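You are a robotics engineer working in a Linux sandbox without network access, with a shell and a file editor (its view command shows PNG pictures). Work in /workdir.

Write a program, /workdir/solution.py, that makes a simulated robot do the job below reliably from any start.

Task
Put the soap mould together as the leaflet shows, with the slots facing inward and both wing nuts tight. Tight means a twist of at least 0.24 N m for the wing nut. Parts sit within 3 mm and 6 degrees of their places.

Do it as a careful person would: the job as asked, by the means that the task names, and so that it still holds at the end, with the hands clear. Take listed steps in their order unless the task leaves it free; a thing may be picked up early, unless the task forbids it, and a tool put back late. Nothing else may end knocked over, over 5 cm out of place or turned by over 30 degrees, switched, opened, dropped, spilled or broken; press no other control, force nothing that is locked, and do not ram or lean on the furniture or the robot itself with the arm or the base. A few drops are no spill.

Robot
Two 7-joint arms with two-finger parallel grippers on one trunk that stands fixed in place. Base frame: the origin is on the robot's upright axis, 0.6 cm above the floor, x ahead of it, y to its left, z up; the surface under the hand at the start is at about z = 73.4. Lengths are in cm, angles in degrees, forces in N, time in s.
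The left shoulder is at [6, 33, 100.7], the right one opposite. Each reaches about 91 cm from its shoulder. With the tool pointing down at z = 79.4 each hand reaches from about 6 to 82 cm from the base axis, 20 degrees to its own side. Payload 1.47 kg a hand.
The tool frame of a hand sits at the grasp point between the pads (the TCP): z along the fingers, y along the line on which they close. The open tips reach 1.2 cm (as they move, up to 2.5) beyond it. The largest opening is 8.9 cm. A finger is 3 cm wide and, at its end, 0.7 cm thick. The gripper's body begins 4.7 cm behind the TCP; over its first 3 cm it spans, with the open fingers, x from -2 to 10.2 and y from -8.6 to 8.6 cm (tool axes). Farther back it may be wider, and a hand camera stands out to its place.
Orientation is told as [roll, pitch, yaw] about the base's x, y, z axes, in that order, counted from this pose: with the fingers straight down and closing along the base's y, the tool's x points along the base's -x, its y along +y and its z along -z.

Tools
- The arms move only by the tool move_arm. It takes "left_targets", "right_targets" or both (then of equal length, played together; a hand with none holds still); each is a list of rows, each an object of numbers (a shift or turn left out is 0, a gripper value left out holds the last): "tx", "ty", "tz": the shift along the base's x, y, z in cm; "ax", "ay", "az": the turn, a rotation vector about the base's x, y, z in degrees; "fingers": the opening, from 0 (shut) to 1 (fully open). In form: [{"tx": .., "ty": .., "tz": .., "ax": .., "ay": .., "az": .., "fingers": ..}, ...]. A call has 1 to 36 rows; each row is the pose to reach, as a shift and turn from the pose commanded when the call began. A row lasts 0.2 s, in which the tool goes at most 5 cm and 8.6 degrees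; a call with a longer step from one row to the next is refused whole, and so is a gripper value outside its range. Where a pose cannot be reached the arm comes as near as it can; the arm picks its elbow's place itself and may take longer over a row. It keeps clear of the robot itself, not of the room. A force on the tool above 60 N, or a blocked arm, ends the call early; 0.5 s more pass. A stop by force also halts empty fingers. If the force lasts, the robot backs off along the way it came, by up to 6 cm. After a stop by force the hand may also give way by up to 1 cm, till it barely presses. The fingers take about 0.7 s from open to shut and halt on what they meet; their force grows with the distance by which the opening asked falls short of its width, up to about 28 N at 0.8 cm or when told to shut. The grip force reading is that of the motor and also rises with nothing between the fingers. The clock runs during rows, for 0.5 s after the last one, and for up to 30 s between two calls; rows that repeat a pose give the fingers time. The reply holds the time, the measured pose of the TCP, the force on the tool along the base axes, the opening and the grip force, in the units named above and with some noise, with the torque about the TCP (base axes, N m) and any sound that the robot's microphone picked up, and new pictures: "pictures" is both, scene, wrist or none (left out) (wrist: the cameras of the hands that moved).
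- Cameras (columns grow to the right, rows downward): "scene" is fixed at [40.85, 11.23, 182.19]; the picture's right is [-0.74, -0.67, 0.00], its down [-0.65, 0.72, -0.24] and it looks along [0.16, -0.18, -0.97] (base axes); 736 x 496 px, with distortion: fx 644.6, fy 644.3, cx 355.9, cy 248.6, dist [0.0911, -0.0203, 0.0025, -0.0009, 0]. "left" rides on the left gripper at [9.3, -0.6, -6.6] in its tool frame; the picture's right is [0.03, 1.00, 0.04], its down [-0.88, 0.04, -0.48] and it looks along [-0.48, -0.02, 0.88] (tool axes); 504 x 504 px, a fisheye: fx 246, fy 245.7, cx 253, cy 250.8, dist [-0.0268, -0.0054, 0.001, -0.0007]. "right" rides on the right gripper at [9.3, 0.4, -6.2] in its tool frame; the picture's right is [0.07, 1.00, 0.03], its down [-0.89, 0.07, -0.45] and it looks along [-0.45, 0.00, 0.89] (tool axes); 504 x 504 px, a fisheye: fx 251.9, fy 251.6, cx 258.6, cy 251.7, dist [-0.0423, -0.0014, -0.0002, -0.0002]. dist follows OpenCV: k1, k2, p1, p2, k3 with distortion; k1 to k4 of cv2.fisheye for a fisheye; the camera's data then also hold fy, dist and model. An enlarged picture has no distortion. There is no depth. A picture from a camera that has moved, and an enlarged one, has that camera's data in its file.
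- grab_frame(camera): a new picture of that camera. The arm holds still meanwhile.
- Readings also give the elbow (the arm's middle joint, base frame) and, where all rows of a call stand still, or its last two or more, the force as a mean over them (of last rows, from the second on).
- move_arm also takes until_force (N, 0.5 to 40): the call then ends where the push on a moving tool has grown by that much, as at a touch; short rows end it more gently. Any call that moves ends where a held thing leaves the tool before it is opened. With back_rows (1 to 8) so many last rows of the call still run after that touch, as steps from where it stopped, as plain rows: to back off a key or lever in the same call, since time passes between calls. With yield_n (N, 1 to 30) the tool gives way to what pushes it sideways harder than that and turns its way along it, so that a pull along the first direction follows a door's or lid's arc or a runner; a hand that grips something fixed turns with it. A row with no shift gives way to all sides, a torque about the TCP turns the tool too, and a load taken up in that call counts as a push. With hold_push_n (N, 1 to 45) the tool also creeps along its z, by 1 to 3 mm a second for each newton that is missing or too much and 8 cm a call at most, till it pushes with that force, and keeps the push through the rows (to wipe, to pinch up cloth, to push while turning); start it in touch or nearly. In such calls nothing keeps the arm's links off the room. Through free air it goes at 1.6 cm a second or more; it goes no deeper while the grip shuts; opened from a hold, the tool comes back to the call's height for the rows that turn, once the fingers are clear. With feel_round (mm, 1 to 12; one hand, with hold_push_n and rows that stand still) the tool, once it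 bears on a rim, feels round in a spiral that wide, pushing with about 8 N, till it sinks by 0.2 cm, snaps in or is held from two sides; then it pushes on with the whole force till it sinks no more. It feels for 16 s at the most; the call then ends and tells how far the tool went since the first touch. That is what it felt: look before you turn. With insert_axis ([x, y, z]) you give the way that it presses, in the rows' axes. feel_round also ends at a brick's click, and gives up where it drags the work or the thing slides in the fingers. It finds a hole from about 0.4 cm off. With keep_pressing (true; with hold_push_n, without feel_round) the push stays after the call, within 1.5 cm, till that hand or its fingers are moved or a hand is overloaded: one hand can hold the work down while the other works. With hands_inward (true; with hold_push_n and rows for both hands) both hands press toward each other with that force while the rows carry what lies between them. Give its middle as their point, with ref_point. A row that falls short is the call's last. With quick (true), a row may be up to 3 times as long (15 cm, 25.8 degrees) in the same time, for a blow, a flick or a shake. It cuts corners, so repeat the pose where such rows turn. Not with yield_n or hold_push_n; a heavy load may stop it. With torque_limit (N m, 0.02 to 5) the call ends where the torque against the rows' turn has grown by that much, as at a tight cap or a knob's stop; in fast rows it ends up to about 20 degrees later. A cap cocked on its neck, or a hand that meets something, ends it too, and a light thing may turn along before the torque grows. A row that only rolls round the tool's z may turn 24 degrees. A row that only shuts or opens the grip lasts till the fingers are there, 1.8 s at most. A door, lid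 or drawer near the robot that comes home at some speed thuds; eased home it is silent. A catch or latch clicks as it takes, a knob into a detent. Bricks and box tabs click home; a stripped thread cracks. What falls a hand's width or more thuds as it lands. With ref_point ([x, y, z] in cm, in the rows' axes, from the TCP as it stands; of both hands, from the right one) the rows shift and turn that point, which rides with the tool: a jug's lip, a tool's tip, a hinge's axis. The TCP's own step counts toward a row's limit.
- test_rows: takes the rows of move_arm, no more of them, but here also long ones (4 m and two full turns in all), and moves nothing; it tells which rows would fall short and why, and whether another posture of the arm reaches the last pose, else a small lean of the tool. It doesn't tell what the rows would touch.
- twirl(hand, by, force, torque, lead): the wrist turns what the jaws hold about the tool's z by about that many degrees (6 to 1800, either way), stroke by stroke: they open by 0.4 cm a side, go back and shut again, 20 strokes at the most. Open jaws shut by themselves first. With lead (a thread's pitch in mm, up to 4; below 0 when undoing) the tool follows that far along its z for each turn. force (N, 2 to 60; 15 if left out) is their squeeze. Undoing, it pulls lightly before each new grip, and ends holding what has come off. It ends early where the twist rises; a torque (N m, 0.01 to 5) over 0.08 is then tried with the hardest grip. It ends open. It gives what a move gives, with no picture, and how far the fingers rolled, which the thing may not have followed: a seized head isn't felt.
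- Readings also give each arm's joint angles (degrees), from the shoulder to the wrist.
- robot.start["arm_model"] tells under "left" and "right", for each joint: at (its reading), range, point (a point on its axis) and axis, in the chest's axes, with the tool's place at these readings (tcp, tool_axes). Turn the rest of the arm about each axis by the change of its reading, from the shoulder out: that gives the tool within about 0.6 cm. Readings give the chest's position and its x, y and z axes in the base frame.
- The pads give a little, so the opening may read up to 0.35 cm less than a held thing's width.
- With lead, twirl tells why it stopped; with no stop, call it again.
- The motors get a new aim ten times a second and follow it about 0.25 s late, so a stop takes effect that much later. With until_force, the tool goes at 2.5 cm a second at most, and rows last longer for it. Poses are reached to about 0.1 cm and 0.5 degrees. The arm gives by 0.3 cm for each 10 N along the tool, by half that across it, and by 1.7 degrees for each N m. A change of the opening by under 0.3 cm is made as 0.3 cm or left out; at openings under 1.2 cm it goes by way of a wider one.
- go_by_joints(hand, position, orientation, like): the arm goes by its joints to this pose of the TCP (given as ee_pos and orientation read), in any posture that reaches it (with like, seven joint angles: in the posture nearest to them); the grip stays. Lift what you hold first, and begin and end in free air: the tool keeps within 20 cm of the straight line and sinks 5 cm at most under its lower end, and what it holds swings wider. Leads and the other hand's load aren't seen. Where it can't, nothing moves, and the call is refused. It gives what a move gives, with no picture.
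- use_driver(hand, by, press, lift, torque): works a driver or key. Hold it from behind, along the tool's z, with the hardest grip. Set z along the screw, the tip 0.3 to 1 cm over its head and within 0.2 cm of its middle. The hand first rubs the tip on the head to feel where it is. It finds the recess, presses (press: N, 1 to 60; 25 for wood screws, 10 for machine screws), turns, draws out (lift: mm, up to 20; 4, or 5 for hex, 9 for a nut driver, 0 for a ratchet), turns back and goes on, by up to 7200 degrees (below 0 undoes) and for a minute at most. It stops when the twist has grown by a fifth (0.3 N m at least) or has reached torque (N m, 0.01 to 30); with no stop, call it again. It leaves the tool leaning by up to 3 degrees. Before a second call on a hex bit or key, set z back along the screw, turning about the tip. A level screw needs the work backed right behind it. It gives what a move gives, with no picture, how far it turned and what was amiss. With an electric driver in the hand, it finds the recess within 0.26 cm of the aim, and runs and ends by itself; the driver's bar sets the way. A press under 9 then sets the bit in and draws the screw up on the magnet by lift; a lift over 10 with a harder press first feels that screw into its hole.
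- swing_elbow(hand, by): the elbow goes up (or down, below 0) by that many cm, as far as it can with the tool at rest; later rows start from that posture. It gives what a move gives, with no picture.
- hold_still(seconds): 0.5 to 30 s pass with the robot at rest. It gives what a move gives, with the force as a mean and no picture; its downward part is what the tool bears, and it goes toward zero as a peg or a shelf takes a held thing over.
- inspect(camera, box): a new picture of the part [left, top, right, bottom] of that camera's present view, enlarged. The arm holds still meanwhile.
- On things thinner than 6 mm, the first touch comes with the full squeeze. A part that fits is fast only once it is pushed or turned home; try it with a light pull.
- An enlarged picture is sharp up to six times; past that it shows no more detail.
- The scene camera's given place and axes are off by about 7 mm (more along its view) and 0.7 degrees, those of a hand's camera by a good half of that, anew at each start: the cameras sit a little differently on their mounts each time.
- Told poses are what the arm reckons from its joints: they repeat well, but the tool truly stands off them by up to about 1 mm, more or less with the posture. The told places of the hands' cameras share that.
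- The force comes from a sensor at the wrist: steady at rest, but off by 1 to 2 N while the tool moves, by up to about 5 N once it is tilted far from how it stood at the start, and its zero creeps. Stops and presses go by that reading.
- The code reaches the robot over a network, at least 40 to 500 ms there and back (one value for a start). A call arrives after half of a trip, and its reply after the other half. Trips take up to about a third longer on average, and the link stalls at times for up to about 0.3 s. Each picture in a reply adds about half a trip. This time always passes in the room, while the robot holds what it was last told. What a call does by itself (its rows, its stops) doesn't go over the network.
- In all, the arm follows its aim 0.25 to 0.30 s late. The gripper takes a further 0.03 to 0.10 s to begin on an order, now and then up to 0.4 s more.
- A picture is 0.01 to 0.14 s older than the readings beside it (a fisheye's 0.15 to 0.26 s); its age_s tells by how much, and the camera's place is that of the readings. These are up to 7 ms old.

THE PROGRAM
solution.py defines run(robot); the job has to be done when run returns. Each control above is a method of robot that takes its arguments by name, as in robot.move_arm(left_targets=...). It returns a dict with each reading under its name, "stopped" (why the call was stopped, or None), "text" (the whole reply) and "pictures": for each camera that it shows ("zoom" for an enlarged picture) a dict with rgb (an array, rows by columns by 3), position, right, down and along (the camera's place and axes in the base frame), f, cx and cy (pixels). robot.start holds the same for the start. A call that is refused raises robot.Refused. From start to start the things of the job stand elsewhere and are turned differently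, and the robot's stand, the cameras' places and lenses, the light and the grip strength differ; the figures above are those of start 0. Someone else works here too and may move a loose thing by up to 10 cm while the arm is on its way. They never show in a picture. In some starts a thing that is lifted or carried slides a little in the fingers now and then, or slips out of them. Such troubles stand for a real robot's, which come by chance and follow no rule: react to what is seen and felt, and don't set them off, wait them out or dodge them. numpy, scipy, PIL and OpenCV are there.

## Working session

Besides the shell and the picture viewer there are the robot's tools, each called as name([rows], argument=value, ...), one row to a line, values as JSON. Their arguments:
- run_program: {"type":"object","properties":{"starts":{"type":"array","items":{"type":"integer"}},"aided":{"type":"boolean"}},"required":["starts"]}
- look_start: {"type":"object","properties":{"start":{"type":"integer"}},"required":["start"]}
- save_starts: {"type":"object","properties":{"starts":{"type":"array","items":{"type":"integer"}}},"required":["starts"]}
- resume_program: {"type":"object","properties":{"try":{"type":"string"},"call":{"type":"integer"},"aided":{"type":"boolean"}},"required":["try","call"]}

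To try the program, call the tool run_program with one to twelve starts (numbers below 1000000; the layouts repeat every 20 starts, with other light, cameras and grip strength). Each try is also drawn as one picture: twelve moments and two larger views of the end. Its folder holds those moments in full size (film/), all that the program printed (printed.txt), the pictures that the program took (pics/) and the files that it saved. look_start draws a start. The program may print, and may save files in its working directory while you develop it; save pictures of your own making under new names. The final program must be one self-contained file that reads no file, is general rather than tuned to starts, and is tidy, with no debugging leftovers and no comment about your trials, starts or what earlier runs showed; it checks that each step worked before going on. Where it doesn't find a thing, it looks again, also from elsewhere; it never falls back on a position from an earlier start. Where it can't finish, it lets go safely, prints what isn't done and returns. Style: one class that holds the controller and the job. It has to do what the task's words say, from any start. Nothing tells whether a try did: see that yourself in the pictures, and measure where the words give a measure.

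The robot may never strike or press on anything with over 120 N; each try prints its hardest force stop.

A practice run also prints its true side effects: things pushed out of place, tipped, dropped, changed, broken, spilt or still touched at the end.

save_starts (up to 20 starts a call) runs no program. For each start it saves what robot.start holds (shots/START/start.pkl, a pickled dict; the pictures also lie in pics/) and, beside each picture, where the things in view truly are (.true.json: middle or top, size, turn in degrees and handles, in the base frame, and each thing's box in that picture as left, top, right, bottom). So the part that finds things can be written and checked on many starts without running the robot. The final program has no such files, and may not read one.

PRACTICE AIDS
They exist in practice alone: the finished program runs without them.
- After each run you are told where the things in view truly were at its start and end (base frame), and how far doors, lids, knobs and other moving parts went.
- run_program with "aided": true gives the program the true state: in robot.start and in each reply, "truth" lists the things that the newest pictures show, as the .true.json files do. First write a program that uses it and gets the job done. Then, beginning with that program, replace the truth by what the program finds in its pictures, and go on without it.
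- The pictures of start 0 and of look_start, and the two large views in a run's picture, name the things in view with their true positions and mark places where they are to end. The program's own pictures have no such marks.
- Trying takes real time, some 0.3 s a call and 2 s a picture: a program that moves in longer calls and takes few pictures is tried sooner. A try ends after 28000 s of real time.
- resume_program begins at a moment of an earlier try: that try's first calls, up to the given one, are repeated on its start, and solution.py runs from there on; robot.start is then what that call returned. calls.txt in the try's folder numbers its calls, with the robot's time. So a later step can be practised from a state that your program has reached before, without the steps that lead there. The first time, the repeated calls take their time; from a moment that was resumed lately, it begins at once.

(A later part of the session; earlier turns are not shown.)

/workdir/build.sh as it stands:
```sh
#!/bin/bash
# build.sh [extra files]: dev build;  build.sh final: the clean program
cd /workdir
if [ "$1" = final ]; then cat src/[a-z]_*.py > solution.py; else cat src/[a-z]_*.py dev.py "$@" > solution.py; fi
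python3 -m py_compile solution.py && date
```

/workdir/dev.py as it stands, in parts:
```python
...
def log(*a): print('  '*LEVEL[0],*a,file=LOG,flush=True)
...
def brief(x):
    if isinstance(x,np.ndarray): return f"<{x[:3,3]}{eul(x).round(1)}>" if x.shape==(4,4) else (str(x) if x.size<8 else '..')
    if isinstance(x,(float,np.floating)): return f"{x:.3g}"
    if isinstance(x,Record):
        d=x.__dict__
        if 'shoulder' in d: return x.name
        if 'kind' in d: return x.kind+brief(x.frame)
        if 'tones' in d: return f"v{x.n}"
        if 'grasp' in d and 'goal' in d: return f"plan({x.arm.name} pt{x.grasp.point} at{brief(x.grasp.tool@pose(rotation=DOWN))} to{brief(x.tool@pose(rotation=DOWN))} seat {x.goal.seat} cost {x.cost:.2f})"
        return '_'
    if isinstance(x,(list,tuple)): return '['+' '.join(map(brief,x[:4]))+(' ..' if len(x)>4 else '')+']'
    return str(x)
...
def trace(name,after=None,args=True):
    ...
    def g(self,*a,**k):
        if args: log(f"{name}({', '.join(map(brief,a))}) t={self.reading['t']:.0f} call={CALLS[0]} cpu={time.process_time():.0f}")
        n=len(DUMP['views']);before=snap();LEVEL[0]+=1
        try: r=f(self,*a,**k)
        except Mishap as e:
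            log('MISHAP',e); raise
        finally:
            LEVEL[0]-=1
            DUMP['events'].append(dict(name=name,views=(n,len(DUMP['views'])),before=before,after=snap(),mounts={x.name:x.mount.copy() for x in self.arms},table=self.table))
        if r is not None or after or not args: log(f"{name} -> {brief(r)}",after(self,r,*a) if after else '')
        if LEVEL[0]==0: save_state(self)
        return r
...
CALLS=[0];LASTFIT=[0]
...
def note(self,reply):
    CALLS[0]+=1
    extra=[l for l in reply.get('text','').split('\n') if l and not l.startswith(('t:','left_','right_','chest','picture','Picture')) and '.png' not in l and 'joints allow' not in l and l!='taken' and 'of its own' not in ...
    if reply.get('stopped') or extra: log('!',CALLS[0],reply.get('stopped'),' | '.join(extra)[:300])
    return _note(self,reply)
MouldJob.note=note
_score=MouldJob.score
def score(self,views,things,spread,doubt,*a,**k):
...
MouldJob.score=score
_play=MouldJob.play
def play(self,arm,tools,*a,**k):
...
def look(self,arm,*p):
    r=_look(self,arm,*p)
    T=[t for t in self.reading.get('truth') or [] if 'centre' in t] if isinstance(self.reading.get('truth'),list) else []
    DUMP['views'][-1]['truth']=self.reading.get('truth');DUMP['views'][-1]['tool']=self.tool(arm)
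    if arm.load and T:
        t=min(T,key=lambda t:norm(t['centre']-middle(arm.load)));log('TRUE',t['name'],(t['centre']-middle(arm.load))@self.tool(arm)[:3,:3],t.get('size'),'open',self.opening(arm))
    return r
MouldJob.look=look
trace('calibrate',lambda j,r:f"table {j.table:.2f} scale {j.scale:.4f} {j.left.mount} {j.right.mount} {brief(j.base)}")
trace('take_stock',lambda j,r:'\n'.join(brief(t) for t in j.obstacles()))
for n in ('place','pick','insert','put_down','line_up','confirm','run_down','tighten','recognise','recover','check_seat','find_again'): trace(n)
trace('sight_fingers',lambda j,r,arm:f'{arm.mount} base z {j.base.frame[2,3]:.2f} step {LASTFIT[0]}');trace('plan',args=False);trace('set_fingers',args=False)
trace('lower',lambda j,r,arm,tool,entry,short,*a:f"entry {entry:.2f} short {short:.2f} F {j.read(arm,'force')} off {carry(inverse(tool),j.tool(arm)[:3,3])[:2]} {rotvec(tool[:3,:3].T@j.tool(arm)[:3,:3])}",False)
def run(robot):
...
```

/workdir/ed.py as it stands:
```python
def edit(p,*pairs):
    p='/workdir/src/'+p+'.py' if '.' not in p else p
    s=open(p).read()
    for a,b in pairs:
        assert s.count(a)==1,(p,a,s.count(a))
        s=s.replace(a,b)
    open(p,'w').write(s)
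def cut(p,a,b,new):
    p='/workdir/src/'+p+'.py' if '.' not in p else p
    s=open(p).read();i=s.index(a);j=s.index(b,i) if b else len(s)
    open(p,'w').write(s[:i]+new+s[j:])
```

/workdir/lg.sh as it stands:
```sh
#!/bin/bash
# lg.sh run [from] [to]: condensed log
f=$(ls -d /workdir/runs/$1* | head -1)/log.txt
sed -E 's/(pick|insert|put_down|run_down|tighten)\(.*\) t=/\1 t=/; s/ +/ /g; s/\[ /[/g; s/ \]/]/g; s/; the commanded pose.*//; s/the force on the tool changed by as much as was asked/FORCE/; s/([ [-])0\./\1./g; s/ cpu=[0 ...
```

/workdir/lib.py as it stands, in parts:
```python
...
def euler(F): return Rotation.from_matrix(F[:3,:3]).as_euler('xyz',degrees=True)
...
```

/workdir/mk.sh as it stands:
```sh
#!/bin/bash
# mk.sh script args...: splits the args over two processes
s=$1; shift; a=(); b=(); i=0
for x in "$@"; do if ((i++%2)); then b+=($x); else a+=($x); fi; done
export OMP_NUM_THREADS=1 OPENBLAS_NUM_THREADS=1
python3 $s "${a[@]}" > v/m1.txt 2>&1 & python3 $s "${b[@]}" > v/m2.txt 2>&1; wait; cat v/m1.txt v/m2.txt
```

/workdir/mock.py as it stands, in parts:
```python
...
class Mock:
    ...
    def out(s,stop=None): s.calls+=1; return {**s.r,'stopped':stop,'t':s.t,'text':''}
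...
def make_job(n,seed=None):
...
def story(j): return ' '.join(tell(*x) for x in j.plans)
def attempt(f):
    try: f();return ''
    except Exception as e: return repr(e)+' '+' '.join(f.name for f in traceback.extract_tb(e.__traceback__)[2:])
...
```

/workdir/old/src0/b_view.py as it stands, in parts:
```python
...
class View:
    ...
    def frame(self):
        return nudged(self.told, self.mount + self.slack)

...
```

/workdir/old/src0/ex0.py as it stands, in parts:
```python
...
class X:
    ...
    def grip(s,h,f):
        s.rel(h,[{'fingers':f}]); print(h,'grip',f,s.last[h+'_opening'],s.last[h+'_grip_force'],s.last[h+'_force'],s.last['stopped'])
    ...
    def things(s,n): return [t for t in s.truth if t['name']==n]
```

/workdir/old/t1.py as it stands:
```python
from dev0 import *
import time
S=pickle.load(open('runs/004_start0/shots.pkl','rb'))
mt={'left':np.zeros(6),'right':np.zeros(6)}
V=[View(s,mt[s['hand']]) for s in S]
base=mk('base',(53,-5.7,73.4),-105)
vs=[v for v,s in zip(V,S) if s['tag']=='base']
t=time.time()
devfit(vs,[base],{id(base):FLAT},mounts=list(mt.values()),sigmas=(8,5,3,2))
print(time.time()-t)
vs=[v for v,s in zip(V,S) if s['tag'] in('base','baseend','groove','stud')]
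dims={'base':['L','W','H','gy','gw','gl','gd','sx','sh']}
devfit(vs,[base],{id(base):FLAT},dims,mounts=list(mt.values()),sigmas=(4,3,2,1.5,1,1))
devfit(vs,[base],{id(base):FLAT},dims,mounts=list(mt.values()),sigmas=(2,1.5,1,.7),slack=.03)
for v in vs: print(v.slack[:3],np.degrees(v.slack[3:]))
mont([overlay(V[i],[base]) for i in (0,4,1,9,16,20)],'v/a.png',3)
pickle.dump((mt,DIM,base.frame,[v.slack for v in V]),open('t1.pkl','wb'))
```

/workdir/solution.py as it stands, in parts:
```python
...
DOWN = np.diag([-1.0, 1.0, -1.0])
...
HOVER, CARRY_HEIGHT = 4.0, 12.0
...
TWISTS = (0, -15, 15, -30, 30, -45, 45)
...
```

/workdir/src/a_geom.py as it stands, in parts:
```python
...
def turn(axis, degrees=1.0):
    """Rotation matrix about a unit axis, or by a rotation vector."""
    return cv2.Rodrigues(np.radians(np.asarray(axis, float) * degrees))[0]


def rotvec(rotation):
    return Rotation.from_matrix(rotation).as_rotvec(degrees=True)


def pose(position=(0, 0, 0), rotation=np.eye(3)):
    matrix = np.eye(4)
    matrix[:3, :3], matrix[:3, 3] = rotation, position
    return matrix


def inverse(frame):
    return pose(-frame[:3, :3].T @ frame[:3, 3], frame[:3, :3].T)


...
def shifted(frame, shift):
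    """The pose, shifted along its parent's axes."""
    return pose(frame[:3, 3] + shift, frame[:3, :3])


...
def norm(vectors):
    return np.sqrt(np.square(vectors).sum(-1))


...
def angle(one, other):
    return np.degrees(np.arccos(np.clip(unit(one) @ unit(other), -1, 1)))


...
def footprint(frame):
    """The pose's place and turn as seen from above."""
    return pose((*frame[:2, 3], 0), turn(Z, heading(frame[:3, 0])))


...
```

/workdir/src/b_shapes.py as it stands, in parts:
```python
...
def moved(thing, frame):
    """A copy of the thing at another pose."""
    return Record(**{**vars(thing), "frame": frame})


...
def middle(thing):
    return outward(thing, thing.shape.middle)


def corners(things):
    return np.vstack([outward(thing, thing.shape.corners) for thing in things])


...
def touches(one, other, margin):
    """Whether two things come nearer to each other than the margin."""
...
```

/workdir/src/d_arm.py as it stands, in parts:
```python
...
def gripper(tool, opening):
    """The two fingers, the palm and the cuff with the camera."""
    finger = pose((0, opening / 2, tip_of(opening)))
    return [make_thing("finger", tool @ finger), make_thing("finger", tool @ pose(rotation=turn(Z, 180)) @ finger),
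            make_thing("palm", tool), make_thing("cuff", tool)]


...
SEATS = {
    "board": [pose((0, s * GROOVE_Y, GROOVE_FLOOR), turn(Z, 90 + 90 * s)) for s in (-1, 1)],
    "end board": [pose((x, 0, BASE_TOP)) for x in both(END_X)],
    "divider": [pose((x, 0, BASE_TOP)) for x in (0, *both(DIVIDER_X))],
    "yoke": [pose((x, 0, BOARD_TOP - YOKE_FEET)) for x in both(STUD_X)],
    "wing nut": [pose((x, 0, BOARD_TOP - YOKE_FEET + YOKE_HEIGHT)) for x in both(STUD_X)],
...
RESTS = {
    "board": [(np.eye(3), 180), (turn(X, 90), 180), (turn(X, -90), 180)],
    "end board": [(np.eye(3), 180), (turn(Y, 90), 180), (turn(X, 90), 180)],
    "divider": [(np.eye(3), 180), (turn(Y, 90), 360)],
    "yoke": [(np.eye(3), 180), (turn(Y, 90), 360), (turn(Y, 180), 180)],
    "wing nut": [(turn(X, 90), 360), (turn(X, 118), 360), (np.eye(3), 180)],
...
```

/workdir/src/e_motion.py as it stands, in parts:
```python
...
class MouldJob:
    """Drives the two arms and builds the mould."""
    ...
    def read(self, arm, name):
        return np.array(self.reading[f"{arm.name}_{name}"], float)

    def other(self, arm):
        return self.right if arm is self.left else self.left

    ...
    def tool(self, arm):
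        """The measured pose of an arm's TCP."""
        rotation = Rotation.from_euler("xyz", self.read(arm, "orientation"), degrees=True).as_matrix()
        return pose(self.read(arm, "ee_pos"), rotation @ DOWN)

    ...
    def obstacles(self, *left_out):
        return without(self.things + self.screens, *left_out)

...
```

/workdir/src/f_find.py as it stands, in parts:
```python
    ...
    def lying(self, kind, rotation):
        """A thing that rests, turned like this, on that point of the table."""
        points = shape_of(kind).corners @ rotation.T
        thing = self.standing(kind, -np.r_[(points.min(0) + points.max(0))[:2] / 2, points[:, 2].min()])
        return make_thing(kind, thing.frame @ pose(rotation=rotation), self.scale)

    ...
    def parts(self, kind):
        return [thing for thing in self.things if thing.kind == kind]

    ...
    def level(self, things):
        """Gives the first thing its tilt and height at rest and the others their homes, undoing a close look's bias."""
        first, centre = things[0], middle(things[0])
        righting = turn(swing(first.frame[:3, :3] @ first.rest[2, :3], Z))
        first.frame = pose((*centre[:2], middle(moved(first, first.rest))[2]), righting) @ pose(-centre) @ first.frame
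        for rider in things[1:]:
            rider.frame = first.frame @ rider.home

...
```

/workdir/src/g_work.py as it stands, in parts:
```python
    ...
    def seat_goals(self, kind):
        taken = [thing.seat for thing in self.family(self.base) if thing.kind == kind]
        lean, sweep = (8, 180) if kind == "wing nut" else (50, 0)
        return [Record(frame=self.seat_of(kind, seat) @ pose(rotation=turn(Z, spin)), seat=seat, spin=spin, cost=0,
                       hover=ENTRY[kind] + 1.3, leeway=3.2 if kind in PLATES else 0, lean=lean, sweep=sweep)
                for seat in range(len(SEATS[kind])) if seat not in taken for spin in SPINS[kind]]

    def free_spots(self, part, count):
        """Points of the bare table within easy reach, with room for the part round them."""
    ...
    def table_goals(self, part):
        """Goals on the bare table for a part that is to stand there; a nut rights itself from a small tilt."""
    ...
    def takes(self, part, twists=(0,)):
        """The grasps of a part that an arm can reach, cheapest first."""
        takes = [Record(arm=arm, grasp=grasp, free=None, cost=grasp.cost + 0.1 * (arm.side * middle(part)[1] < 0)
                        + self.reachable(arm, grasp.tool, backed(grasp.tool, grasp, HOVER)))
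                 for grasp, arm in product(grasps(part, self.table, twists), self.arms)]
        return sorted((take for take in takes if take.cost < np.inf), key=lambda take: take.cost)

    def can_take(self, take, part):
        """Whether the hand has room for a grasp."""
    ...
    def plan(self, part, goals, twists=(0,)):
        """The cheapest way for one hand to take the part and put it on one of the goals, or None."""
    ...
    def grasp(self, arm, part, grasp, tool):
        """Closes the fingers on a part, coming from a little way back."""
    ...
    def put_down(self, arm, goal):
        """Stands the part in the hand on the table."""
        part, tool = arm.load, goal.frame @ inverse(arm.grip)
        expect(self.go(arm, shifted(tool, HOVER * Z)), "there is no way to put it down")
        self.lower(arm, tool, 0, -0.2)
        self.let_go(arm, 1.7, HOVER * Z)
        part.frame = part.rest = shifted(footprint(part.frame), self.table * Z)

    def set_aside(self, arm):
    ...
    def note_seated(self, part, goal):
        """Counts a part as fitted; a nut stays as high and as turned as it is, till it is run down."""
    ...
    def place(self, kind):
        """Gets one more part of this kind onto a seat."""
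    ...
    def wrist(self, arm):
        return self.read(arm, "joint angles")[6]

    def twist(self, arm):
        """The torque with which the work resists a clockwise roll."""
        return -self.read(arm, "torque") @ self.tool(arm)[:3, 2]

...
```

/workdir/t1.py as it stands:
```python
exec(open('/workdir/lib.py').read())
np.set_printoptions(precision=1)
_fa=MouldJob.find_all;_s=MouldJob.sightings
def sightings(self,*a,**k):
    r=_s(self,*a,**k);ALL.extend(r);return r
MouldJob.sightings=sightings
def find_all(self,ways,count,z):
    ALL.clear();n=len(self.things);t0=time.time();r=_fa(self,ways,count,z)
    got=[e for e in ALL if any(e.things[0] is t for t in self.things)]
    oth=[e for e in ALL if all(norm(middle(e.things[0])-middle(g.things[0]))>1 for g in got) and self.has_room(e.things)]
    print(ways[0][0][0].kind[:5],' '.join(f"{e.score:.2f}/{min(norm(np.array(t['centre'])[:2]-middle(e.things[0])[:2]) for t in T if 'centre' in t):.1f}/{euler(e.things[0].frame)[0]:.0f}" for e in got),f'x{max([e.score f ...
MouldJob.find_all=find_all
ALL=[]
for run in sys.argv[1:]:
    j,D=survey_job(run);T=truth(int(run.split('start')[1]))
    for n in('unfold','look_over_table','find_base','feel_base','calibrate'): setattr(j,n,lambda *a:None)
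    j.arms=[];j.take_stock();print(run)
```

```bash
cd /workdir && cat > t2.py <<'EOF'
__name__='x';exec(open('/workdir/mock.py').read())
np.set_printoptions(precision=1)
for n in (10,16,17,18):
    j=make_job(n);attempt(j.run)
    j2=make_job(n)
    print(n,[(t.kind,middle(t)[:2],round(euler(t.frame)[2])) for t in j2.things if t.kind in('base','wing nut')])
    j=make_job(n)
    for k in list(SEATS)[:4]:
        while j.seat_goals(k): j.place(k)
    j.place('wing nut')
    part=[p for p in j.parts('wing nut') if p.seat is None][0]
    print(' left',middle(part),'spots',j.free_spots(part,4))
    T=[t for t in j.takes(part,TWISTS) if t.grasp.way==0]
    print(' takes',[(t.arm.name[0],round(angle(t.grasp.grip[:3,2],-Z)),round(t.cost,1),j.can_take(t,part)) for t in T if angle(t.grasp.grip[:3,2],-Z)<85][:30])
EOF
OMP_NUM_THREADS=1 python3 t2.py | grep -v "Not done\|Stopped\|handier"; grep -n "def table_goals" -A22 old/src_020/g_work.py; grep -n "def plan(" -A32 old/src_020/g_work.py
```

```text
10 [('base', array([50.9, 14.9]), -68), ('wing nut', array([58.2, -5. ]), 177), ('wing nut', array([ 53.4, -23.6]), -38)]
 left [58.2 -5.  75. ] spots [array([40. , -8. , 74.2]), array([38. ,  0. , 74.2]), array([ 42. , -16. ,  74.2]), array([ 52. , -16. ,  74.2])]
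 takes [('r', 80, np.float64(0.1), False), ('r', 80, np.float64(0.1), False), ('l', 80, np.float64(0.2), False), ('l', 80, np.float64(0.2), False), ('r', 70, np.float64(0.4), False), ('r', 70, np.float64(0.4), False), ('l', 70, np.float64(0.4), False), ('l', 70, np.float64(0.4), False), ('r', 80, np.float64(0.7), False), ('r', 80, np.float64(0.7), False), ('r', 80, np.float64(0.7), False), ('l', 80, np.float64(0.8), False), ('l', 80, np.float64(0.8), False), ('l', 80, np.float64(0.8), False), ('l', 80, np.float64(0.8), False), ('l', 60, np.float64(0.8), False), ('l', 60, np.float64(0.8), False), ('r', 80, np.float64(0.9), False), ('r', 70, np.float64(0.9), False), ('r', 70, np.float64(0.9), False), ('r', 60, np.float64(1.0), False), ('l', 70, np.float64(1.0), False), ('l', 70, np.float64(1.0), False), ('r', 70, np.float64(1.1), False), ('r', 60, np.float64(1.1), False), ('l', 70, np.float64(1.1), False), ('l', 70, np.float64(1.1), False), ('r', 80, np.float64(1.3), False), ('r', 80, np.float64(1.3), False), ('r', 80, np.float64(1.3), False)]
16 [('base', array([40.2, -5.5]), -84), ('wing nut', array([ 46.2, -25.4]), -171), ('wing nut', array([ 62.3, -14. ]), 55)]
 left [ 46.2 -25.4  75.2] spots [array([ 56. , -32. ,  74.4]), array([ 54. , -40. ,  74.4]), array([ 62. , -26. ,  74.4]), array([ 62. , -38. ,  74.4])]
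 takes [('r', 80, np.float64(0.1), False), ('r', 80, np.float64(0.1), False), ('l', 80, np.float64(0.3), False), ('r', 70, np.float64(0.3), False), ('r', 70, np.float64(0.3), False), ('l', 70, np.float64(0.5), False), ('l', 70, np.float64(0.6), False), ('r', 80, np.float64(0.7), False), ('r', 80, np.float64(0.7), False), ('l', 80, np.float64(0.7), False), ('r', 60, np.float64(0.7), False), ('r', 60, np.float64(0.8), False), ('l', 80, np.float64(0.9), False), ('r', 70, np.float64(0.9), False), ('r', 80, np.float64(0.9), False), ('r', 80, np.float64(0.9), False), ('r', 70, np.float64(1.0), False), ('r', 70, np.float64(1.0), False), ('r', 70, np.float64(1.0), False), ('l', 80, np.float64(1.0), False), ('l', 80, np.float64(1.0), False), ('l', 70, np.float64(1.0), False), ('l', 70, np.float64(1.0), False), ('r', 80, np.float64(1.3), False), ('r', 50, np.float64(1.3), False), ('r', 60, np.float64(1.3), False), ('r', 60, np.float64(1.3), False), ('r', 80, np.float64(1.3), False), ('r', 60, np.float64(1.3), False), ('l', 70, np.float64(1.4), False)]
17 [('base', array([ 44.7, -11.3]), -120), ('wing nut', array([ 33.9, -45.2]), -154), ('wing nut', array([ 68., -26.]), 107)]
 left [ 68.  -26.   74.7] spots [array([ 56. , -36. ,  73.9]), array([ 64. , -38. ,  73.9]), array([54. , 24. , 73.9]), array([ 48. , -40. ,  73.9])]
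 takes [('r', 80, np.float64(0.4), False), ('r', 80, np.float64(0.9), False), ('r', 80, np.float64(1.0), False), ('r', 80, np.float64(1.5), False), ('r', 80, np.float64(1.6), False), ('r', 80, np.float64(1.7), False), ('r', 80, np.float64(1.8), False), ('r', 70, np.float64(1.9), False), ('r', 80, np.float64(2.0), False), ('r', 80, np.float64(2.0), False), ('r', 80, np.float64(2.1), False), ('r', 70, np.float64(2.2), False), ('r', 70, np.float64(2.5), False), ('r', 80, np.float64(2.5), False), ('r', 70, np.float64(2.5), False), ('r', 70, np.float64(2.6), False), ('r', 70, np.float64(2.6), False), ('r', 80, np.float64(2.8), False), ('r', 70, np.float64(2.8), False), ('r', 70, np.float64(2.9), False), ('r', 70, np.float64(3.4), False), ('r', 60, np.float64(3.5), False), ('r', 60, np.float64(3.6), False), ('r', 70, np.float64(3.8), False)]
18 [('base', array([49.4,  2.6]), 84), ('wing nut', array([ 41.6, -24.2]), 38), ('wing nut', array([ 75.1, -20.6]), 135)]
 left [ 75.1 -20.6  73.8] spots [array([ 56. , -28. ,  73.1]), array([46. , 32. , 73.1]), array([34. , -8. , 73.1]), array([ 56. , -38. ,  73.1])]
 takes [('r', 80, np.float64(2.9), False), ('r', 80, np.float64(2.9), False)]
39:    def table_goals(self, part):
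40-        """Goals on the bare table for a part that is to stand there; a nut rights itself from a small tilt."""
41-        tilts = (0, -10, 10, -20, 20, -90, 90) if part.kind == "wing nut" else (0,)
42-        goals, rests = [], [(turn(X, tilt), min((tilt / 14) ** 2, 5)) for tilt in tilts]
43-        for (rank, spot), (rotation, cost) in product(enumerate(self.free_spots(part, part.shape.radius + 3, 4)), rests):
44-            points = part.shape.corners * part.scale @ rotation.T
45-            rest = pose((0, 0, -points[:, 2].min()), rotation)
46-            goals += [Record(frame=pose(spot, turn(Z, yaw)) @ rest, seat=None, cost=cost + 0.2 * rank, hover=HOVER, leeway=0.3, lean=63, sweep=0)
47-                      for yaw in range(0, 360, 30)]
48-        return goals
49-
50-    def reachable(self, arm, *tools):
51-        """The strain of these tool poses, or None if one is out of reach."""
52-        stands = [posture(arm.shoulder, tool) for tool in tools]
53-        return max(map(strain, stands)) if all(map(in_reach, stands)) else None
54-
55-    def shortfall(self, arm, tool, grasp, goal, obstacles):
56-        """How far over its goal a part has to be let go for the hand to stay clear, or None if too far."""
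57-        for short in np.arange(0, goal.leeway + 0.1, 0.3):
58-            if not self.blocked(arm, shifted(tool, short * Z), grasp.width + 0.7, obstacles, 0.08):
59-                return short
60-        return None
61-
62:    def plan(self, part, goals, twists=(0,)):
63-        """The cheapest arm, grasp and goal with which the part can be taken and put down, or None."""
64-        obstacles, options = self.obstacles(part), []
65-        frames = np.array([goal.frame for goal in goals]).reshape(-1, 4, 4)
66-        for grasp, arm in product(grasps(part, self.table, twists), self.arms):
67-            cost = self.reachable(arm, grasp.tool, shifted(grasp.tool, HOVER * Z))
68-            if cost is not None:
69-                take = Record(arm=arm, grasp=grasp, free=None)
70-                tools = frames @ inverse(grasp.grip)
71-                leans = np.degrees(np.arccos(np.clip(-tools[:, 2, 2], -1, 1)))
72-                turned = np.abs(wrapped(heading(tools[:, :3, 1]) - heading(grasp.tool[:3, 1])))
73-                costs = cost + grasp.cost + (leans / 35) ** 2 + turned / 500 + 0.1 * (arm.side * middle(part)[1] < 0)
74-                options += [(costs[k] + goal.cost, take, goal, tools[k]) for k, goal in enumerate(goals) if leans[k] < goal.lean]
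75-        plans = []
76-        for cost, take, goal, tool in sorted(options, key=lambda option: option[0]):
77-            if len(plans) > 5 or any(plan.cost < cost - 0.3 for plan in plans):
78-                break
79-            arm, grasp = take.arm, take.grasp
80-            if take.free is None:
81-                take.free = not any(self.blocked(arm, shifted(grasp.tool, rise * Z), grasp.opening, obstacles, margin)
82-                                    for rise, margin in ((0, 0.2), (HOVER, 0.5)))
83-            rolled = [tool @ pose(rotation=turn(Z, each)) for each in range(0, goal.sweep + 1, 20)]
84-            extra = self.reachable(arm, shifted(tool, goal.hover * Z), *rolled) if take.free else None
85-            short = None if extra is None else self.shortfall(arm, tool, grasp, goal, obstacles)
86-            if short is not None:
87-                plans.append(Record(arm=arm, grasp=grasp, goal=goal, tool=tool, cost=cost + extra + 0.4 * short))
88-        for plan in sorted(plans, key=lambda plan: plan.cost):
89-            start, end = shifted(plan.grasp.tool, HOVER * Z), shifted(plan.tool, plan.goal.hover * Z)
90-            if self.route(plan.arm, start, end, plan.grasp.width, obstacles, moved(part, plan.grasp.grip)):
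91-                return plan
92-        return None
93-
94-    # ------------------------------------------------------------ taking and putting down
```

```bash
cd /workdir && python3 - <<'EOF'
from ed import *
cut('g_work','    def table_goals','    def reachable','''    def table_goals(self, part):
        """Goals on the bare table for a part to stand on. A nut rights itself from a small tilt, or is just laid there."""
        tilts = {"wing nut": (0, -10, 10, -20, 20, -90, 90), "divider": ()}.get(part.kind, (0,))
        return [Record(frame=pose(spot * [1, 1, 0], turn(Z, yaw)) @ self.lying(part.kind, turn(X, tilt)).frame, seat=None,
                       rest=self.lying(part.kind, turn(X, 90 * round(tilt / 90))).frame, hover=HOVER, leeway=0.3,
                       lean=63, sweep=0, cost=min((tilt / 14) ** 2, 5) + 0.2 * rank)
                for (rank, spot), tilt, yaw in product(enumerate(self.free_spots(part, 4)), tilts, range(0, 360, 30))]

''')
edit('g_work',('''        part.frame = part.rest = shifted(footprint(part.frame), self.table * Z)
''','''        part.rest = goal.rest
        self.level([part])
'''))
EOF
./mk.sh mock.py 0 2 10 13 16 17 18 19| grep -v "^The mould"
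cat > mock2.py <<'EOF'
# random drop poses
__name__='x';exec(open('/workdir/mock.py').read())
import io,contextlib
np.set_printoptions(precision=0)
for arg in sys.argv[1:]:
    kind,way,count=arg.split(':');kind=kind.replace('_',' ');out=[]
    for seed in range(int(count)):
        rng=np.random.default_rng(seed);n=[0,1,2,4,6,7,8,9,10,11,12,13,14,15,16,17,18,19][seed%18]
        j=make_job(n,seed)
        for k in SEATS:
            for part in j.parts(k)[:None if k!=kind else -1]:
                g=j.seat_goals(k)[0];part.frame=g.frame;j.note_seated(part,g)
            if k==kind: break
        part=j.parts(kind)[-1];src=middle(part);part.carrier=None
        while True:
            p=src+(middle(j.base)-src)*rng.random()+rng.normal(0,4,3)
            F=pose((*p[:2],0),turn(Z,rng.uniform(0,360)))@j.lying(kind,RESTS[kind][int(way)][0]).frame
            if not any(touches(moved(part,F),o,0.3) for o in j.obstacles(part)) and p[0]>26: break
        part.frame=part.rest=F;t0=time.time()
        def fa(t): raise RuntimeError('mishap')
        s=io.StringIO()
        with contextlib.redirect_stdout(s): err=attempt(lambda:j.place(kind))
        out.append(story(j)+(f' [{seed} {err[:60]} {s.getvalue().strip()[:60]}]' if err else '')+(f' {time.time()-t0:.0f}s' if time.time()-t0>8 else ''))
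    print(arg,' | '.join(out),flush=True)
EOF
./mk.sh mock2.py board:1:10 board:2:10 end_board:1:10 end_board:2:10 divider:1:14 yoke:1:14 yoke:2:14 wing_nut:0:14 wing_nut:1:14
```

```text
0 14 1 bR10 bR10 eL0 eL0 dL0 dL0 dL0 yR0 yR0 wR40>40 wR0 wR0>0 wR40>40 wR0 cpu 5 calls 245 near 99 
10 14 1 bL0 bL0 eL0 eL0 dL0 dL0 dL0 yR10 yR20 wR40>40 wR0 wR10>10 wR40>40 wL0 cpu 5 calls 246 near 99 
16 14 1 bR0 bR0 eL0 eL0 dL0 dL0 dL0 yR10 yR0 wR10>10 wR40>40 wR0 wR40>40 wR0 cpu 5 calls 247 near 99 
18 14 1 bL0 bL10 eL0 eL0 dL0 dL0 dL0 yR0 yR10 wR40>40 wR0 wR''10>10 wR40>40 wR0 cpu 5 calls 245 near 99 
2 14 1 bL0 bL0 eL0 eL0 dL0 dL0 dL0 yR0 yR10>10 yL0 wL40>40 wL0 wR40>40 wL0 cpu 6 calls 264 near 99 
13 14 1 bL0 bL0 eL0 eL0 dL0 dL0 dL0 yR0 yL40>40 yL10 wR40>40 wR0 wR40>40 wL0 cpu 5 calls 249 near 99 
17 14 1 bR0 bR0 eL10 eL0 dL10 dL10 dL10 yR10 yR10 wR40>40 wR0 wR''0>0 wR40>40 wR0 cpu 5 calls 246 near 99 
19 14 1 bL10 bL30 eL0 eL0 dL0 dL0 dL0 yR0 yR10 wR40>40 wR0 wR50>30 wL0 cpu 5 calls 237 near 99 
board:1:10  [0 RuntimeError('no board can be taken') place c choose ] | bL'10~R10 |  [2 RuntimeError('no board can be taken') place c choose ] |  [3 RuntimeError('no board can be taken') place c choose ] | bR'10~L0 |  [5 RuntimeError('no board can be taken') place c choose ] | bL'10~R10 | bL'10~R10 | bR'10~L10 |  [9 RuntimeError('no board can be taken') place c choose ]
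end_board:1:10 eL'10~R10 | eL'10~R10 | eL'0~R40 | eL'10~R0 | eR''0! [4 RuntimeError('mishap') place fa end board: it has to be laid down somewhere handier] | eL'10~R0 | eL'0~R10 | eL'50 | eL'20! [8 RuntimeError('mishap') place fa end board: it has to be laid down somewhere handier] | eL'30>60 eL0
divider:1:14 dL'0~R0 | dL'0~R0 | dL'0~R30 | dR'0~L0 | dL'0~R0 | dL''0! [5 RuntimeError('mishap') place fa divider: it has to be laid down somewhere handier] | dL''0! [6 RuntimeError('mishap') place fa divider: it has to be laid down somewhere handier] | dL'0~R0 |  [8 RuntimeError('no divider can be taken') place c choose ] | dL'0~R0 |  [10 RuntimeError('no divider can be taken') place c choose ] | dL'0~R0 | dL'0~R0 | dL'0~R0
yoke:2:14 yR0~L10 | yR0~L0 | yR0~L0 | yL0~R0 |  [4 RuntimeError('no yoke can be taken') place c choose ] | yR0~L10 | yR0~L0 | yL0~R0 | yR10~L0 | yR0~L0 | yR0~L0 | yR0~L0 | yR0~L0 |  [13 RuntimeError('no yoke can be taken') place c choose ]
wing_nut:1:14 wR10>38 wR40>40 wR0 |  [1 RuntimeError('no wing nut can be taken') place c choose ] | wR20>8 wR40>40 wL0 | wR20>8 wR40>40 wR0 | wR10>18 wR40>40 wR0 | wR20>8 wR40>40 wR0 | wR10>18 wR40>40 wR0 | wR10>18 wR40>40 wR0 | wL10>18 wR40>40 wR0 | wR20>8 wR40>40 wR0 | wR20>8 wR40>40 wR0 | wL30>58 wR40>40 wR0 | wR10>38 wR40>40 wR0 | wR20>8 wR40>40 wR0
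board:2:10  [0 RuntimeError('no board can be taken') place c choose ] | bL'10~R10 |  [2 RuntimeError('no board can be taken') place c choose ] |  [3 RuntimeError('no board can be taken') place c choose ] | bR'10~L0 |  [5 RuntimeError('no board can be taken') place c choose ] | bL'10~R10 | bL'10~R10 | bR'10~L10 |  [9 RuntimeError('no board can be taken') place c choose ]
end_board:2:10 eL50 | eL10~R0 | eL50 | eR40>50 eL0 | eL50 | eL30>60 eR0 | eR40>50 eR0 | eL50 | eL30>60 eR0 | eR50
yoke:1:14 yR'10~L10 | yR'10~L10 | yR'10~L10 | yL'10~R10 |  [4 RuntimeError('no yoke can be taken') place c choose ] | yR'10~L10 | yR'10~L10 | yR'10~L10 | yL'10~R10 | yR'20~L10 | yR'10~L10 | yR'10~L10 | yR'10~L10 |  [13 RuntimeError('no yoke can be taken') place c choose ]
wing_nut:0:14 wR10>10 wR40>40 wR0 | wL''0>0 wR40>40 wR0 | wR40>40 wL0 | wR40>40 wR0 | wR10>10 wR40>40 wR0 | wR40>40 wR0 | wR50>30 wR0 | wR0>0 wR40>40 wR0 | wL40>40 wR0 | wR40>40 wR0 | wR40>40 wR0 | wL20>20 wR40>40 wR0 | wR10>10 wR40>40 wR0 | wR40>40 wR0
```

```bash
cd /workdir && python3 - <<'EOF'
from ed import *
edit('mock2.py',("        out.append(","""        if 'can be taken' in err:
            from collections import Counter
            T=j.takes(part);err='none '+str(len(T))+str(dict(Counter(m.kind[:2]+'-'+o.kind for t in T for o in j.obstacles(part) for m in gripper(t.grasp.tool,t.grasp.opening) if touches(m,o,.2)))).replace("'",'')
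        out.append("""))
EOF
./mk.sh mock2.py board:1:10  divider:1:14 yoke:1:14  wing_nut:1:3
```

```text
board:1:10  [0 none 80{fi-base: 80, fi-board: 80} ] | bL'10~R10 |  [2 none 70{fi-base: 70, fi-board rack: 32, fi-board: 70} ] |  [3 none 72{fi-base: 48, fi-board: 72} ] | bR'10~L0 |  [5 none 70{fi-board: 70} ] | bL'10~R10 | bL'10~R10 | bR'10~L10 |  [9 none 78{fi-board rack: 40, fi-base: 38} ]
yoke:1:14 yR'10~L10 | yR'10~L10 | yR'10~L10 | yL'10~R10 |  [4 none 68{fi-base: 68, fi-divider: 68, fi-board: 68, pa-divide ] | yR'10~L10 | yR'10~L10 | yR'10~L10 | yL'10~R10 | yR'20~L10 | yR'10~L10 | yR'10~L10 | yR'10~L10 |  [13 none 44{fi-board rack: 22, fi-board: 44, fi-base: 22, fi-div ]
divider:1:14 dL'0~R0 | dL'0~R0 | dL'0~R30 | dR'0~L0 | dL'0~R0 | dL''0! [5 RuntimeError('mishap') place fa divider: it has to be laid down somewhere handier] | dL''0! [6 RuntimeError('mishap') place fa divider: it has to be laid down somewhere handier] | dL'0~R0 |  [8 none 7{fi-board: 6, fi-base: 2, fi-plate rack: 1} ] | dL'0~R0 |  [10 none 15{fi-base: 15, fi-board: 12, pa-board: 4, fi-plate rac ] | dL'0~R0 | dL'0~R0 | dL'0~R0
wing_nut:1:3 wR10>38 wR40>40 wR0 |  [1 none 48{fi-base: 42, fi-yoke: 30, pa-yoke: 28, fi-board: 42, ] | wR20>8 wR40>40 wL0
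```

```bash
cd /workdir && python3 - <<'EOF'
from ed import *
cut('dev.py',"        if 'grasp' in d and 'goal' in d","        return '_'","""        if 'takes' in d: return 'plan('+' ~ '.join(f"{t.arm.name} w{t.grasp.way} pt{t.grasp.point} at{brief(t.grasp.tool@pose(rotation=DOWN))}" for t in x.takes)+(f" to{brief(x.goal.frame@inverse(x.takes[-1].grasp.grip)@pose(rotation=DOWN))} seat {x.goal.seat} cost {x.cost:.2f})" if x.goal else ')')
""")
cut('dev.py',"_score=MouldJob.score","_play=MouldJob.play","""_adopt=MouldJob.adopt
def adopt(self,things,found,*a):
    F=things[0].frame;r=_adopt(self,things,found,*a);d=inverse(F)@things[0].frame
    log('saw' if r else 'NOT SEEN',f"v{len(DUMP['views'])-1}",things[0].kind,len(things),f'{max([e.score for e in found]+[0]):.2f}/{len(found)} moved',d[:3,3],rotvec(d[:3,:3]).round(1),true_off(self,things[0]))
    return r
MouldJob.adopt=adopt
def true_off(self,thing):
    T=[t for t in TRUTH if 'centre' in t]
    if not T: return ''
    c=corners([thing]);t=min(T,key=lambda t:norm(t['centre']-middle(thing)));return f"TRUE {t['centre']-middle(thing)}"
TRUTH=[]
_sighting=MouldJob.sighting
def sighting(self,views,things,spread,*a):
    r=_sighting(self,views,things,spread,*a)
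    if spread==SEATED: d=inverse(things[0].frame)@r.things[0].frame;log('seated?',brief(views),f'{r.score:.2f}',middle(r.things[0])-middle(things[0]),rotvec(d[:3,:3]).round(1),true_off(self,things[0]))
    return r
MouldJob.sighting=sighting
_nudge=MouldJob.nudge
def nudge(self,arm,d):
    _nudge(self,arm,d);log(f'nudge {d:.0f} j7 {self.wrist(arm):.0f} twist {self.twist(arm):.3f} other {self.twist(self.other(arm)):.3f}',self.read(arm,'force'),self.read(self.other(arm),'force'))
MouldJob.nudge=nudge
""")
cut('dev.py',"    T=[t for t in self.reading.get('truth')","MouldJob.look=look","""    DUMP['views'][-1]['truth']=self.reading.get('truth');DUMP['views'][-1]['tool']=self.tool(arm)
    return r
""")
edit('dev.py',("    CALLS[0]+=1\n","""    CALLS[0]+=1
    if isinstance(reply.get('truth'),list) and reply.get('pictures'): TRUTH[:]=reply['truth']+(TRUTH if 'zoom' in reply['pictures'] else [])
"""),
("""            log('MISHAP',e); raise
""","""            if not hasattr(e,'told'): e.told=log('MISHAP',e)
            raise
        except Exception as e:
            if not hasattr(e,'told'): e.told=log(traceback.format_exc())
            raise
"""))
cut('dev.py',"for n in ('place'","trace('lower'","""for n in ('place','pick','insert','put_down','line_up','confirm','run_down','tighten','find_again','hand_over','find_stray','reach_wings','fasten','sits_right','stand_down','fell_into_place','drag'): trace(n)
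trace('feel_base',lambda j,r:brief(j.base));trace('find_base',lambda j,r:brief(j.base)+f' {j.base.scale:.3f}');trace('choose',args=False);trace('set_fingers',args=False);trace('adjust',args=False)
""")
edit('lg.sh',("(pick|insert|put_down|run_down|tighten)","(pick|insert|put_down|run_down|tighten|hand_over|find_stray|reach_wings)"),("recognise\\(|check_seat\\(|confirm -> True|recognise -> True","sits_right\\(|confirm -> True|pick -> True|sits_right -> True"))
EOF
./build.sh; OMP_NUM_THREADS=1 python3 t1.py runs/020_start6 & OMP_NUM_THREADS=1 python3 t1.py runs/020_start1; wait
```

```text
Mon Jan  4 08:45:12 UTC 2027
board 0.61/0.2/0 x0.00 6s | plate 0.66/0.2/0 x0.06 5s | yoke 0.66/0.0/-0 0.68/0.1/-0 x0.08 4s | wing  0.78/0.1/90 0.73/0.0/90 x0.26 3s | runs/020_start6
board 0.65/0.1/1 x0.01 6s | plate 0.72/0.1/-0 x0.01 7s | yoke 0.64/0.0/0 0.63/0.1/0 x0.29 4s | wing  0.65/0.1/90 0.71/0.1/90 x0.44 3s | runs/020_start1
```

run_program(starts=[1,4,7,10], aided=true)

```text
start 1: the program ran to its end; ended at 1095 s after 598 calls; force stops 0; side effects: none; picture: runs/021_start1/film.png
truly, at the start (base frame, cm): mould base middle [51.7, -4.6, 79.0], turned 103.0 degrees; slotted board middle [64.0, -3.0, 77.8], turned -89.0 degrees; end board middle [64.0, 31.7, 77.2], turned 131.0 degrees; wooden yoke middle [59.0, -37.5, 75.3], turned -25.0 degrees; slotted board middle [69.6, -2.9, 77.8], turned -89.0 degrees; end board middle [74.3, 19.7, 77.2], turned 131.0 degrees; wooden yoke middle [67.5, -46.9, 75.3], turned -77.0 degrees; white divider middle [66.6, 28.7, 78.1], turned 131.0 degrees; white divider middle [69.2, 25.7, 78.1], turned 131.0 degrees; white divider middle [71.7, 22.7, 78.1], turned 131.0 degrees; wing nut middle [39.7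, -22.6, 74.9], turned -18.0 degrees; wing nut middle [45.6, -33.2, 74.9], turned -28.0 degrees; board rack middle [66.8, -2.9, 75.3], turned -89.0 degrees; divider rack middle [69.2, 25.7, 75.3], turned -49.0 degrees
truly, at the end (base frame, cm): mould base middle [51.7, -4.9, 79.0], turned 103.0 degrees; slotted board middle [48.5, -5.7, 78.3], turned -77.0 degrees; end board middle [49.0, 6.6, 78.8], turned 103.0 degrees; wooden yoke middle [55.0, -18.3, 81.2], turned -77.0 degrees; slotted board middle [55.0, -4.1, 78.3], turned 103.0 degrees; end board middle [54.5, -16.4, 78.8], turned 103.0 degrees; wooden yoke middle [48.6, 8.6, 81.2], turned -76.0 degrees; white divider middle [51.8, -4.9, 79.6], turned 103.0 degrees; white divider middle [50.5, 0.7, 79.6], turned 103.0 degrees; white divider middle [53.1, -10.5, 79.6], turned 103.0 degrees; wing nut middle [54.9, -18.3, 84.1], turned -165.0 degrees; wing nut middle [48.5, 8.6, 84.1], turned -161.0 degrees; board rack middle [66.8, -2.9, 75.3], turned -89.0 degrees; divider rack middle [69.2, 25.7, 75.3], turned -49.0 degrees
Stopped: a nut does not run down its thread
Not done: 2 x wing nut to tighten

start 4: the program ran to its end; ended at 530 s after 245 calls; force stops 0; side effects: none; picture: runs/021_start4/film.png
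truly, at the start (base frame, cm): mould base middle [43.9, -3.3, 79.4], turned -100.0 degrees; slotted board middle [53.9, -4.8, 78.3], turned -95.0 degrees; end board middle [57.1, 35.4, 77.6], turned 75.0 degrees; wooden yoke middle [47.4, -28.7, 75.8], turned 99.0 degrees; slotted board middle [59.4, -5.3, 78.3], turned -95.0 degrees; end board middle [53.0, 20.3, 77.6], turned 75.0 degrees; wooden yoke middle [29.4, -20.2, 75.8], turned 100.0 degrees; white divider middle [56.1, 31.6, 78.5], turned -106.0 degrees; white divider middle [55.0, 27.9, 78.5], turned 75.0 degrees; white divider middle [54.0, 24.1, 78.5], turned 75.0 degrees; wing nut middle [28.1, -34.6, 75.4], turned 70.0 degrees; wing nut middle [61.5, -31.7, 75.4], turned 171.0 degrees; divider rack middle [55.0, 27.9, 75.8], turned -105.0 degrees; board rack middle [56.6, -5.1, 75.8], turned -95.0 degrees
truly, at the end (base frame, cm): mould base middle [43.9, -3.3, 79.4], turned -100.0 degrees; slotted board middle [40.7, -2.8, 78.8], turned -100.0 degrees; end board middle [57.1, 35.4, 77.6], turned 75.0 degrees; wooden yoke middle [47.4, -28.7, 75.8], turned 99.0 degrees; slotted board middle [60.4, -5.3, 78.3], turned -94.0 degrees; end board middle [53.0, 20.3, 77.6], turned 75.0 degrees; wooden yoke middle [29.4, -20.2, 75.8], turned 100.0 degrees; white divider middle [56.1, 31.6, 78.5], turned -106.0 degrees; white divider middle [55.0, 27.9, 78.5], turned 75.0 degrees; white divider middle [54.0, 24.1, 78.5], turned 75.0 degrees; wing nut middle [28.1, -34.6, 75.4], turned 70.0 degrees; wing nut middle [61.5, -31.7, 75.4], turned 171.0 degrees; divider rack middle [55.0, 27.9, 75.8], turned -105.0 degrees
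board: it is not where it was
board: it is not where it was
board: it is not where it was
Stopped: a board is not in sight
Not done: 1 x board to fit, 2 x end board to fit, 3 x divider to fit, 2 x yoke to fit, 2 x wing nut to fit, 2 x wing nut to tighten

start 7: the program ran to its end; ended at 501 s after 222 calls; force stops 0; side effects: none; picture: runs/021_start7/film.png
truly, at the start (base frame, cm): mould base middle [40.7, -9.5, 78.8], turned -92.0 degrees; slotted board middle [55.3, 0.7, 77.7], turned -85.0 degrees; end board middle [43.2, 28.3, 77.0], turned 88.0 degrees; wooden yoke middle [46.3, -53.8, 75.2], turned 77.0 degrees; slotted board middle [60.7, 1.1, 77.7], turned -85.0 degrees; end board middle [42.7, 12.8, 77.0], turned 88.0 degrees; wooden yoke middle [62.1, -33.5, 75.2], turned 6.0 degrees; white divider middle [43.1, 24.4, 77.9], turned 88.0 degrees; white divider middle [42.9, 20.5, 77.9], turned 88.0 degrees; white divider middle [42.8, 16.7, 77.9], turned 88.0 degrees; wing nut middle [29.8, -33.2, 74.8], turned -163.0 degrees; wing nut middle [58.4, -49.2, 74.8], turned -7.0 degrees; divider rack middle [42.9, 20.5, 75.2], turned -92.0 degrees; board rack middle [58.0, 0.9, 75.2], turned -85.0 degrees; leaflet middle [77.1, -5.2, 87.7], turned -86.0 degrees
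truly, at the end (base frame, cm): mould base middle [40.7, -9.5, 78.8], turned -92.0 degrees; slotted board middle [37.5, -9.5, 78.2], turned -92.0 degrees; end board middle [43.2, 28.3, 77.0], turned 88.0 degrees; wooden yoke middle [46.3, -53.8, 75.2], turned 77.0 degrees; slotted board middle [60.7, 1.1, 77.7], turned -85.0 degrees; end board middle [42.7, 12.8, 77.0], turned 88.0 degrees; wooden yoke middle [62.1, -33.5, 75.2], turned 6.0 degrees; white divider middle [43.1, 24.4, 77.9], turned 88.0 degrees; white divider middle [42.9, 20.5, 77.9], turned 88.0 degrees; white divider middle [42.8, 16.7, 77.9], turned 88.0 degrees; wing nut middle [29.8, -33.2, 74.8], turned -163.0 degrees; wing nut middle [58.4, -49.2, 74.8], turned -7.0 degrees; divider rack middle [42.9, 20.5, 75.2], turned -92.0 degrees
board: it slipped out of the fingers
Stopped: a board is not in sight
Not done: 2 x board to fit, 2 x end board to fit, 3 x divider to fit, 2 x yoke to fit, 2 x wing nut to fit, 2 x wing nut to tighten

start 10: the program ran to its end; ended at 742 s after 267 calls; force stops 0; side effects: none; picture: runs/021_start10/film.png
truly, at the start (base frame, cm): mould base middle [50.9, 14.9, 79.1], turned -68.0 degrees; slotted board middle [65.0, 18.5, 77.9], turned -75.0 degrees; end board middle [51.8, 54.7, 77.3], turned 102.0 degrees; wooden yoke middle [74.6, -3.7, 75.4], turned 69.0 degrees; slotted board middle [70.2, 20.7, 77.9], turned -74.0 degrees; end board middle [55.0, 39.2, 77.3], turned 102.0 degrees; wooden yoke middle [69.7, -11.4, 75.4], turned -119.0 degrees; white divider middle [52.6, 50.9, 78.2], turned 101.0 degrees; white divider middle [53.4, 47.0, 78.2], turned 102.0 degrees; white divider middle [54.2, 43.1, 78.2], turned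 102.0 degrees; wing nut middle [58.2, -5.0, 75.0], turned 177.0 degrees; wing nut middle [53.4, -23.6, 75.0], turned -38.0 degrees; divider rack middle [53.4, 47.0, 75.4], turned -78.0 degrees; board rack middle [67.5, 20.0, 75.4], turned -74.0 degrees
truly, at the end (base frame, cm): mould base middle [51.0, 14.9, 79.1], turned -68.0 degrees; slotted board middle [65.0, 18.5, 77.9], turned -75.0 degrees; end board middle [51.8, 54.7, 77.3], turned 102.0 degrees; wooden yoke middle [74.6, -3.7, 75.4], turned 69.0 degrees; slotted board middle [70.2, 20.7, 77.9], turned -74.0 degrees; end board middle [55.0, 39.2, 77.3], turned 102.0 degrees; wooden yoke middle [69.7, -11.4, 75.4], turned -119.0 degrees; white divider middle [52.6, 50.9, 78.2], turned 101.0 degrees; white divider middle [53.4, 47.0, 78.2], turned 102.0 degrees; white divider middle [54.2, 43.1, 78.2], turned 102.0 degrees; wing nut middle [58.2, -5.0, 75.0], turned 177.0 degrees; wing nut middle [53.4, -23.6, 75.0], turned -38.0 degrees; divider rack middle [53.4, 47.0, 75.4], turned -78.0 degrees
board: it is not where it was
board: it is not where it was
board: it is not where it was
board: it is not where it was
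board: it is not where it was
board: it is not where it was
board: it is not where it was
board: it is not where it was
board: it is not where it was
board: it is not where it was
board: it is not where it was
board: it is not where it was
Stopped: a board could not be fitted
Not done: 2 x board to fit, 2 x end board to fit, 3 x divider to fit, 2 x yoke to fit, 2 x wing nut to fit, 2 x wing nut to tighten
```

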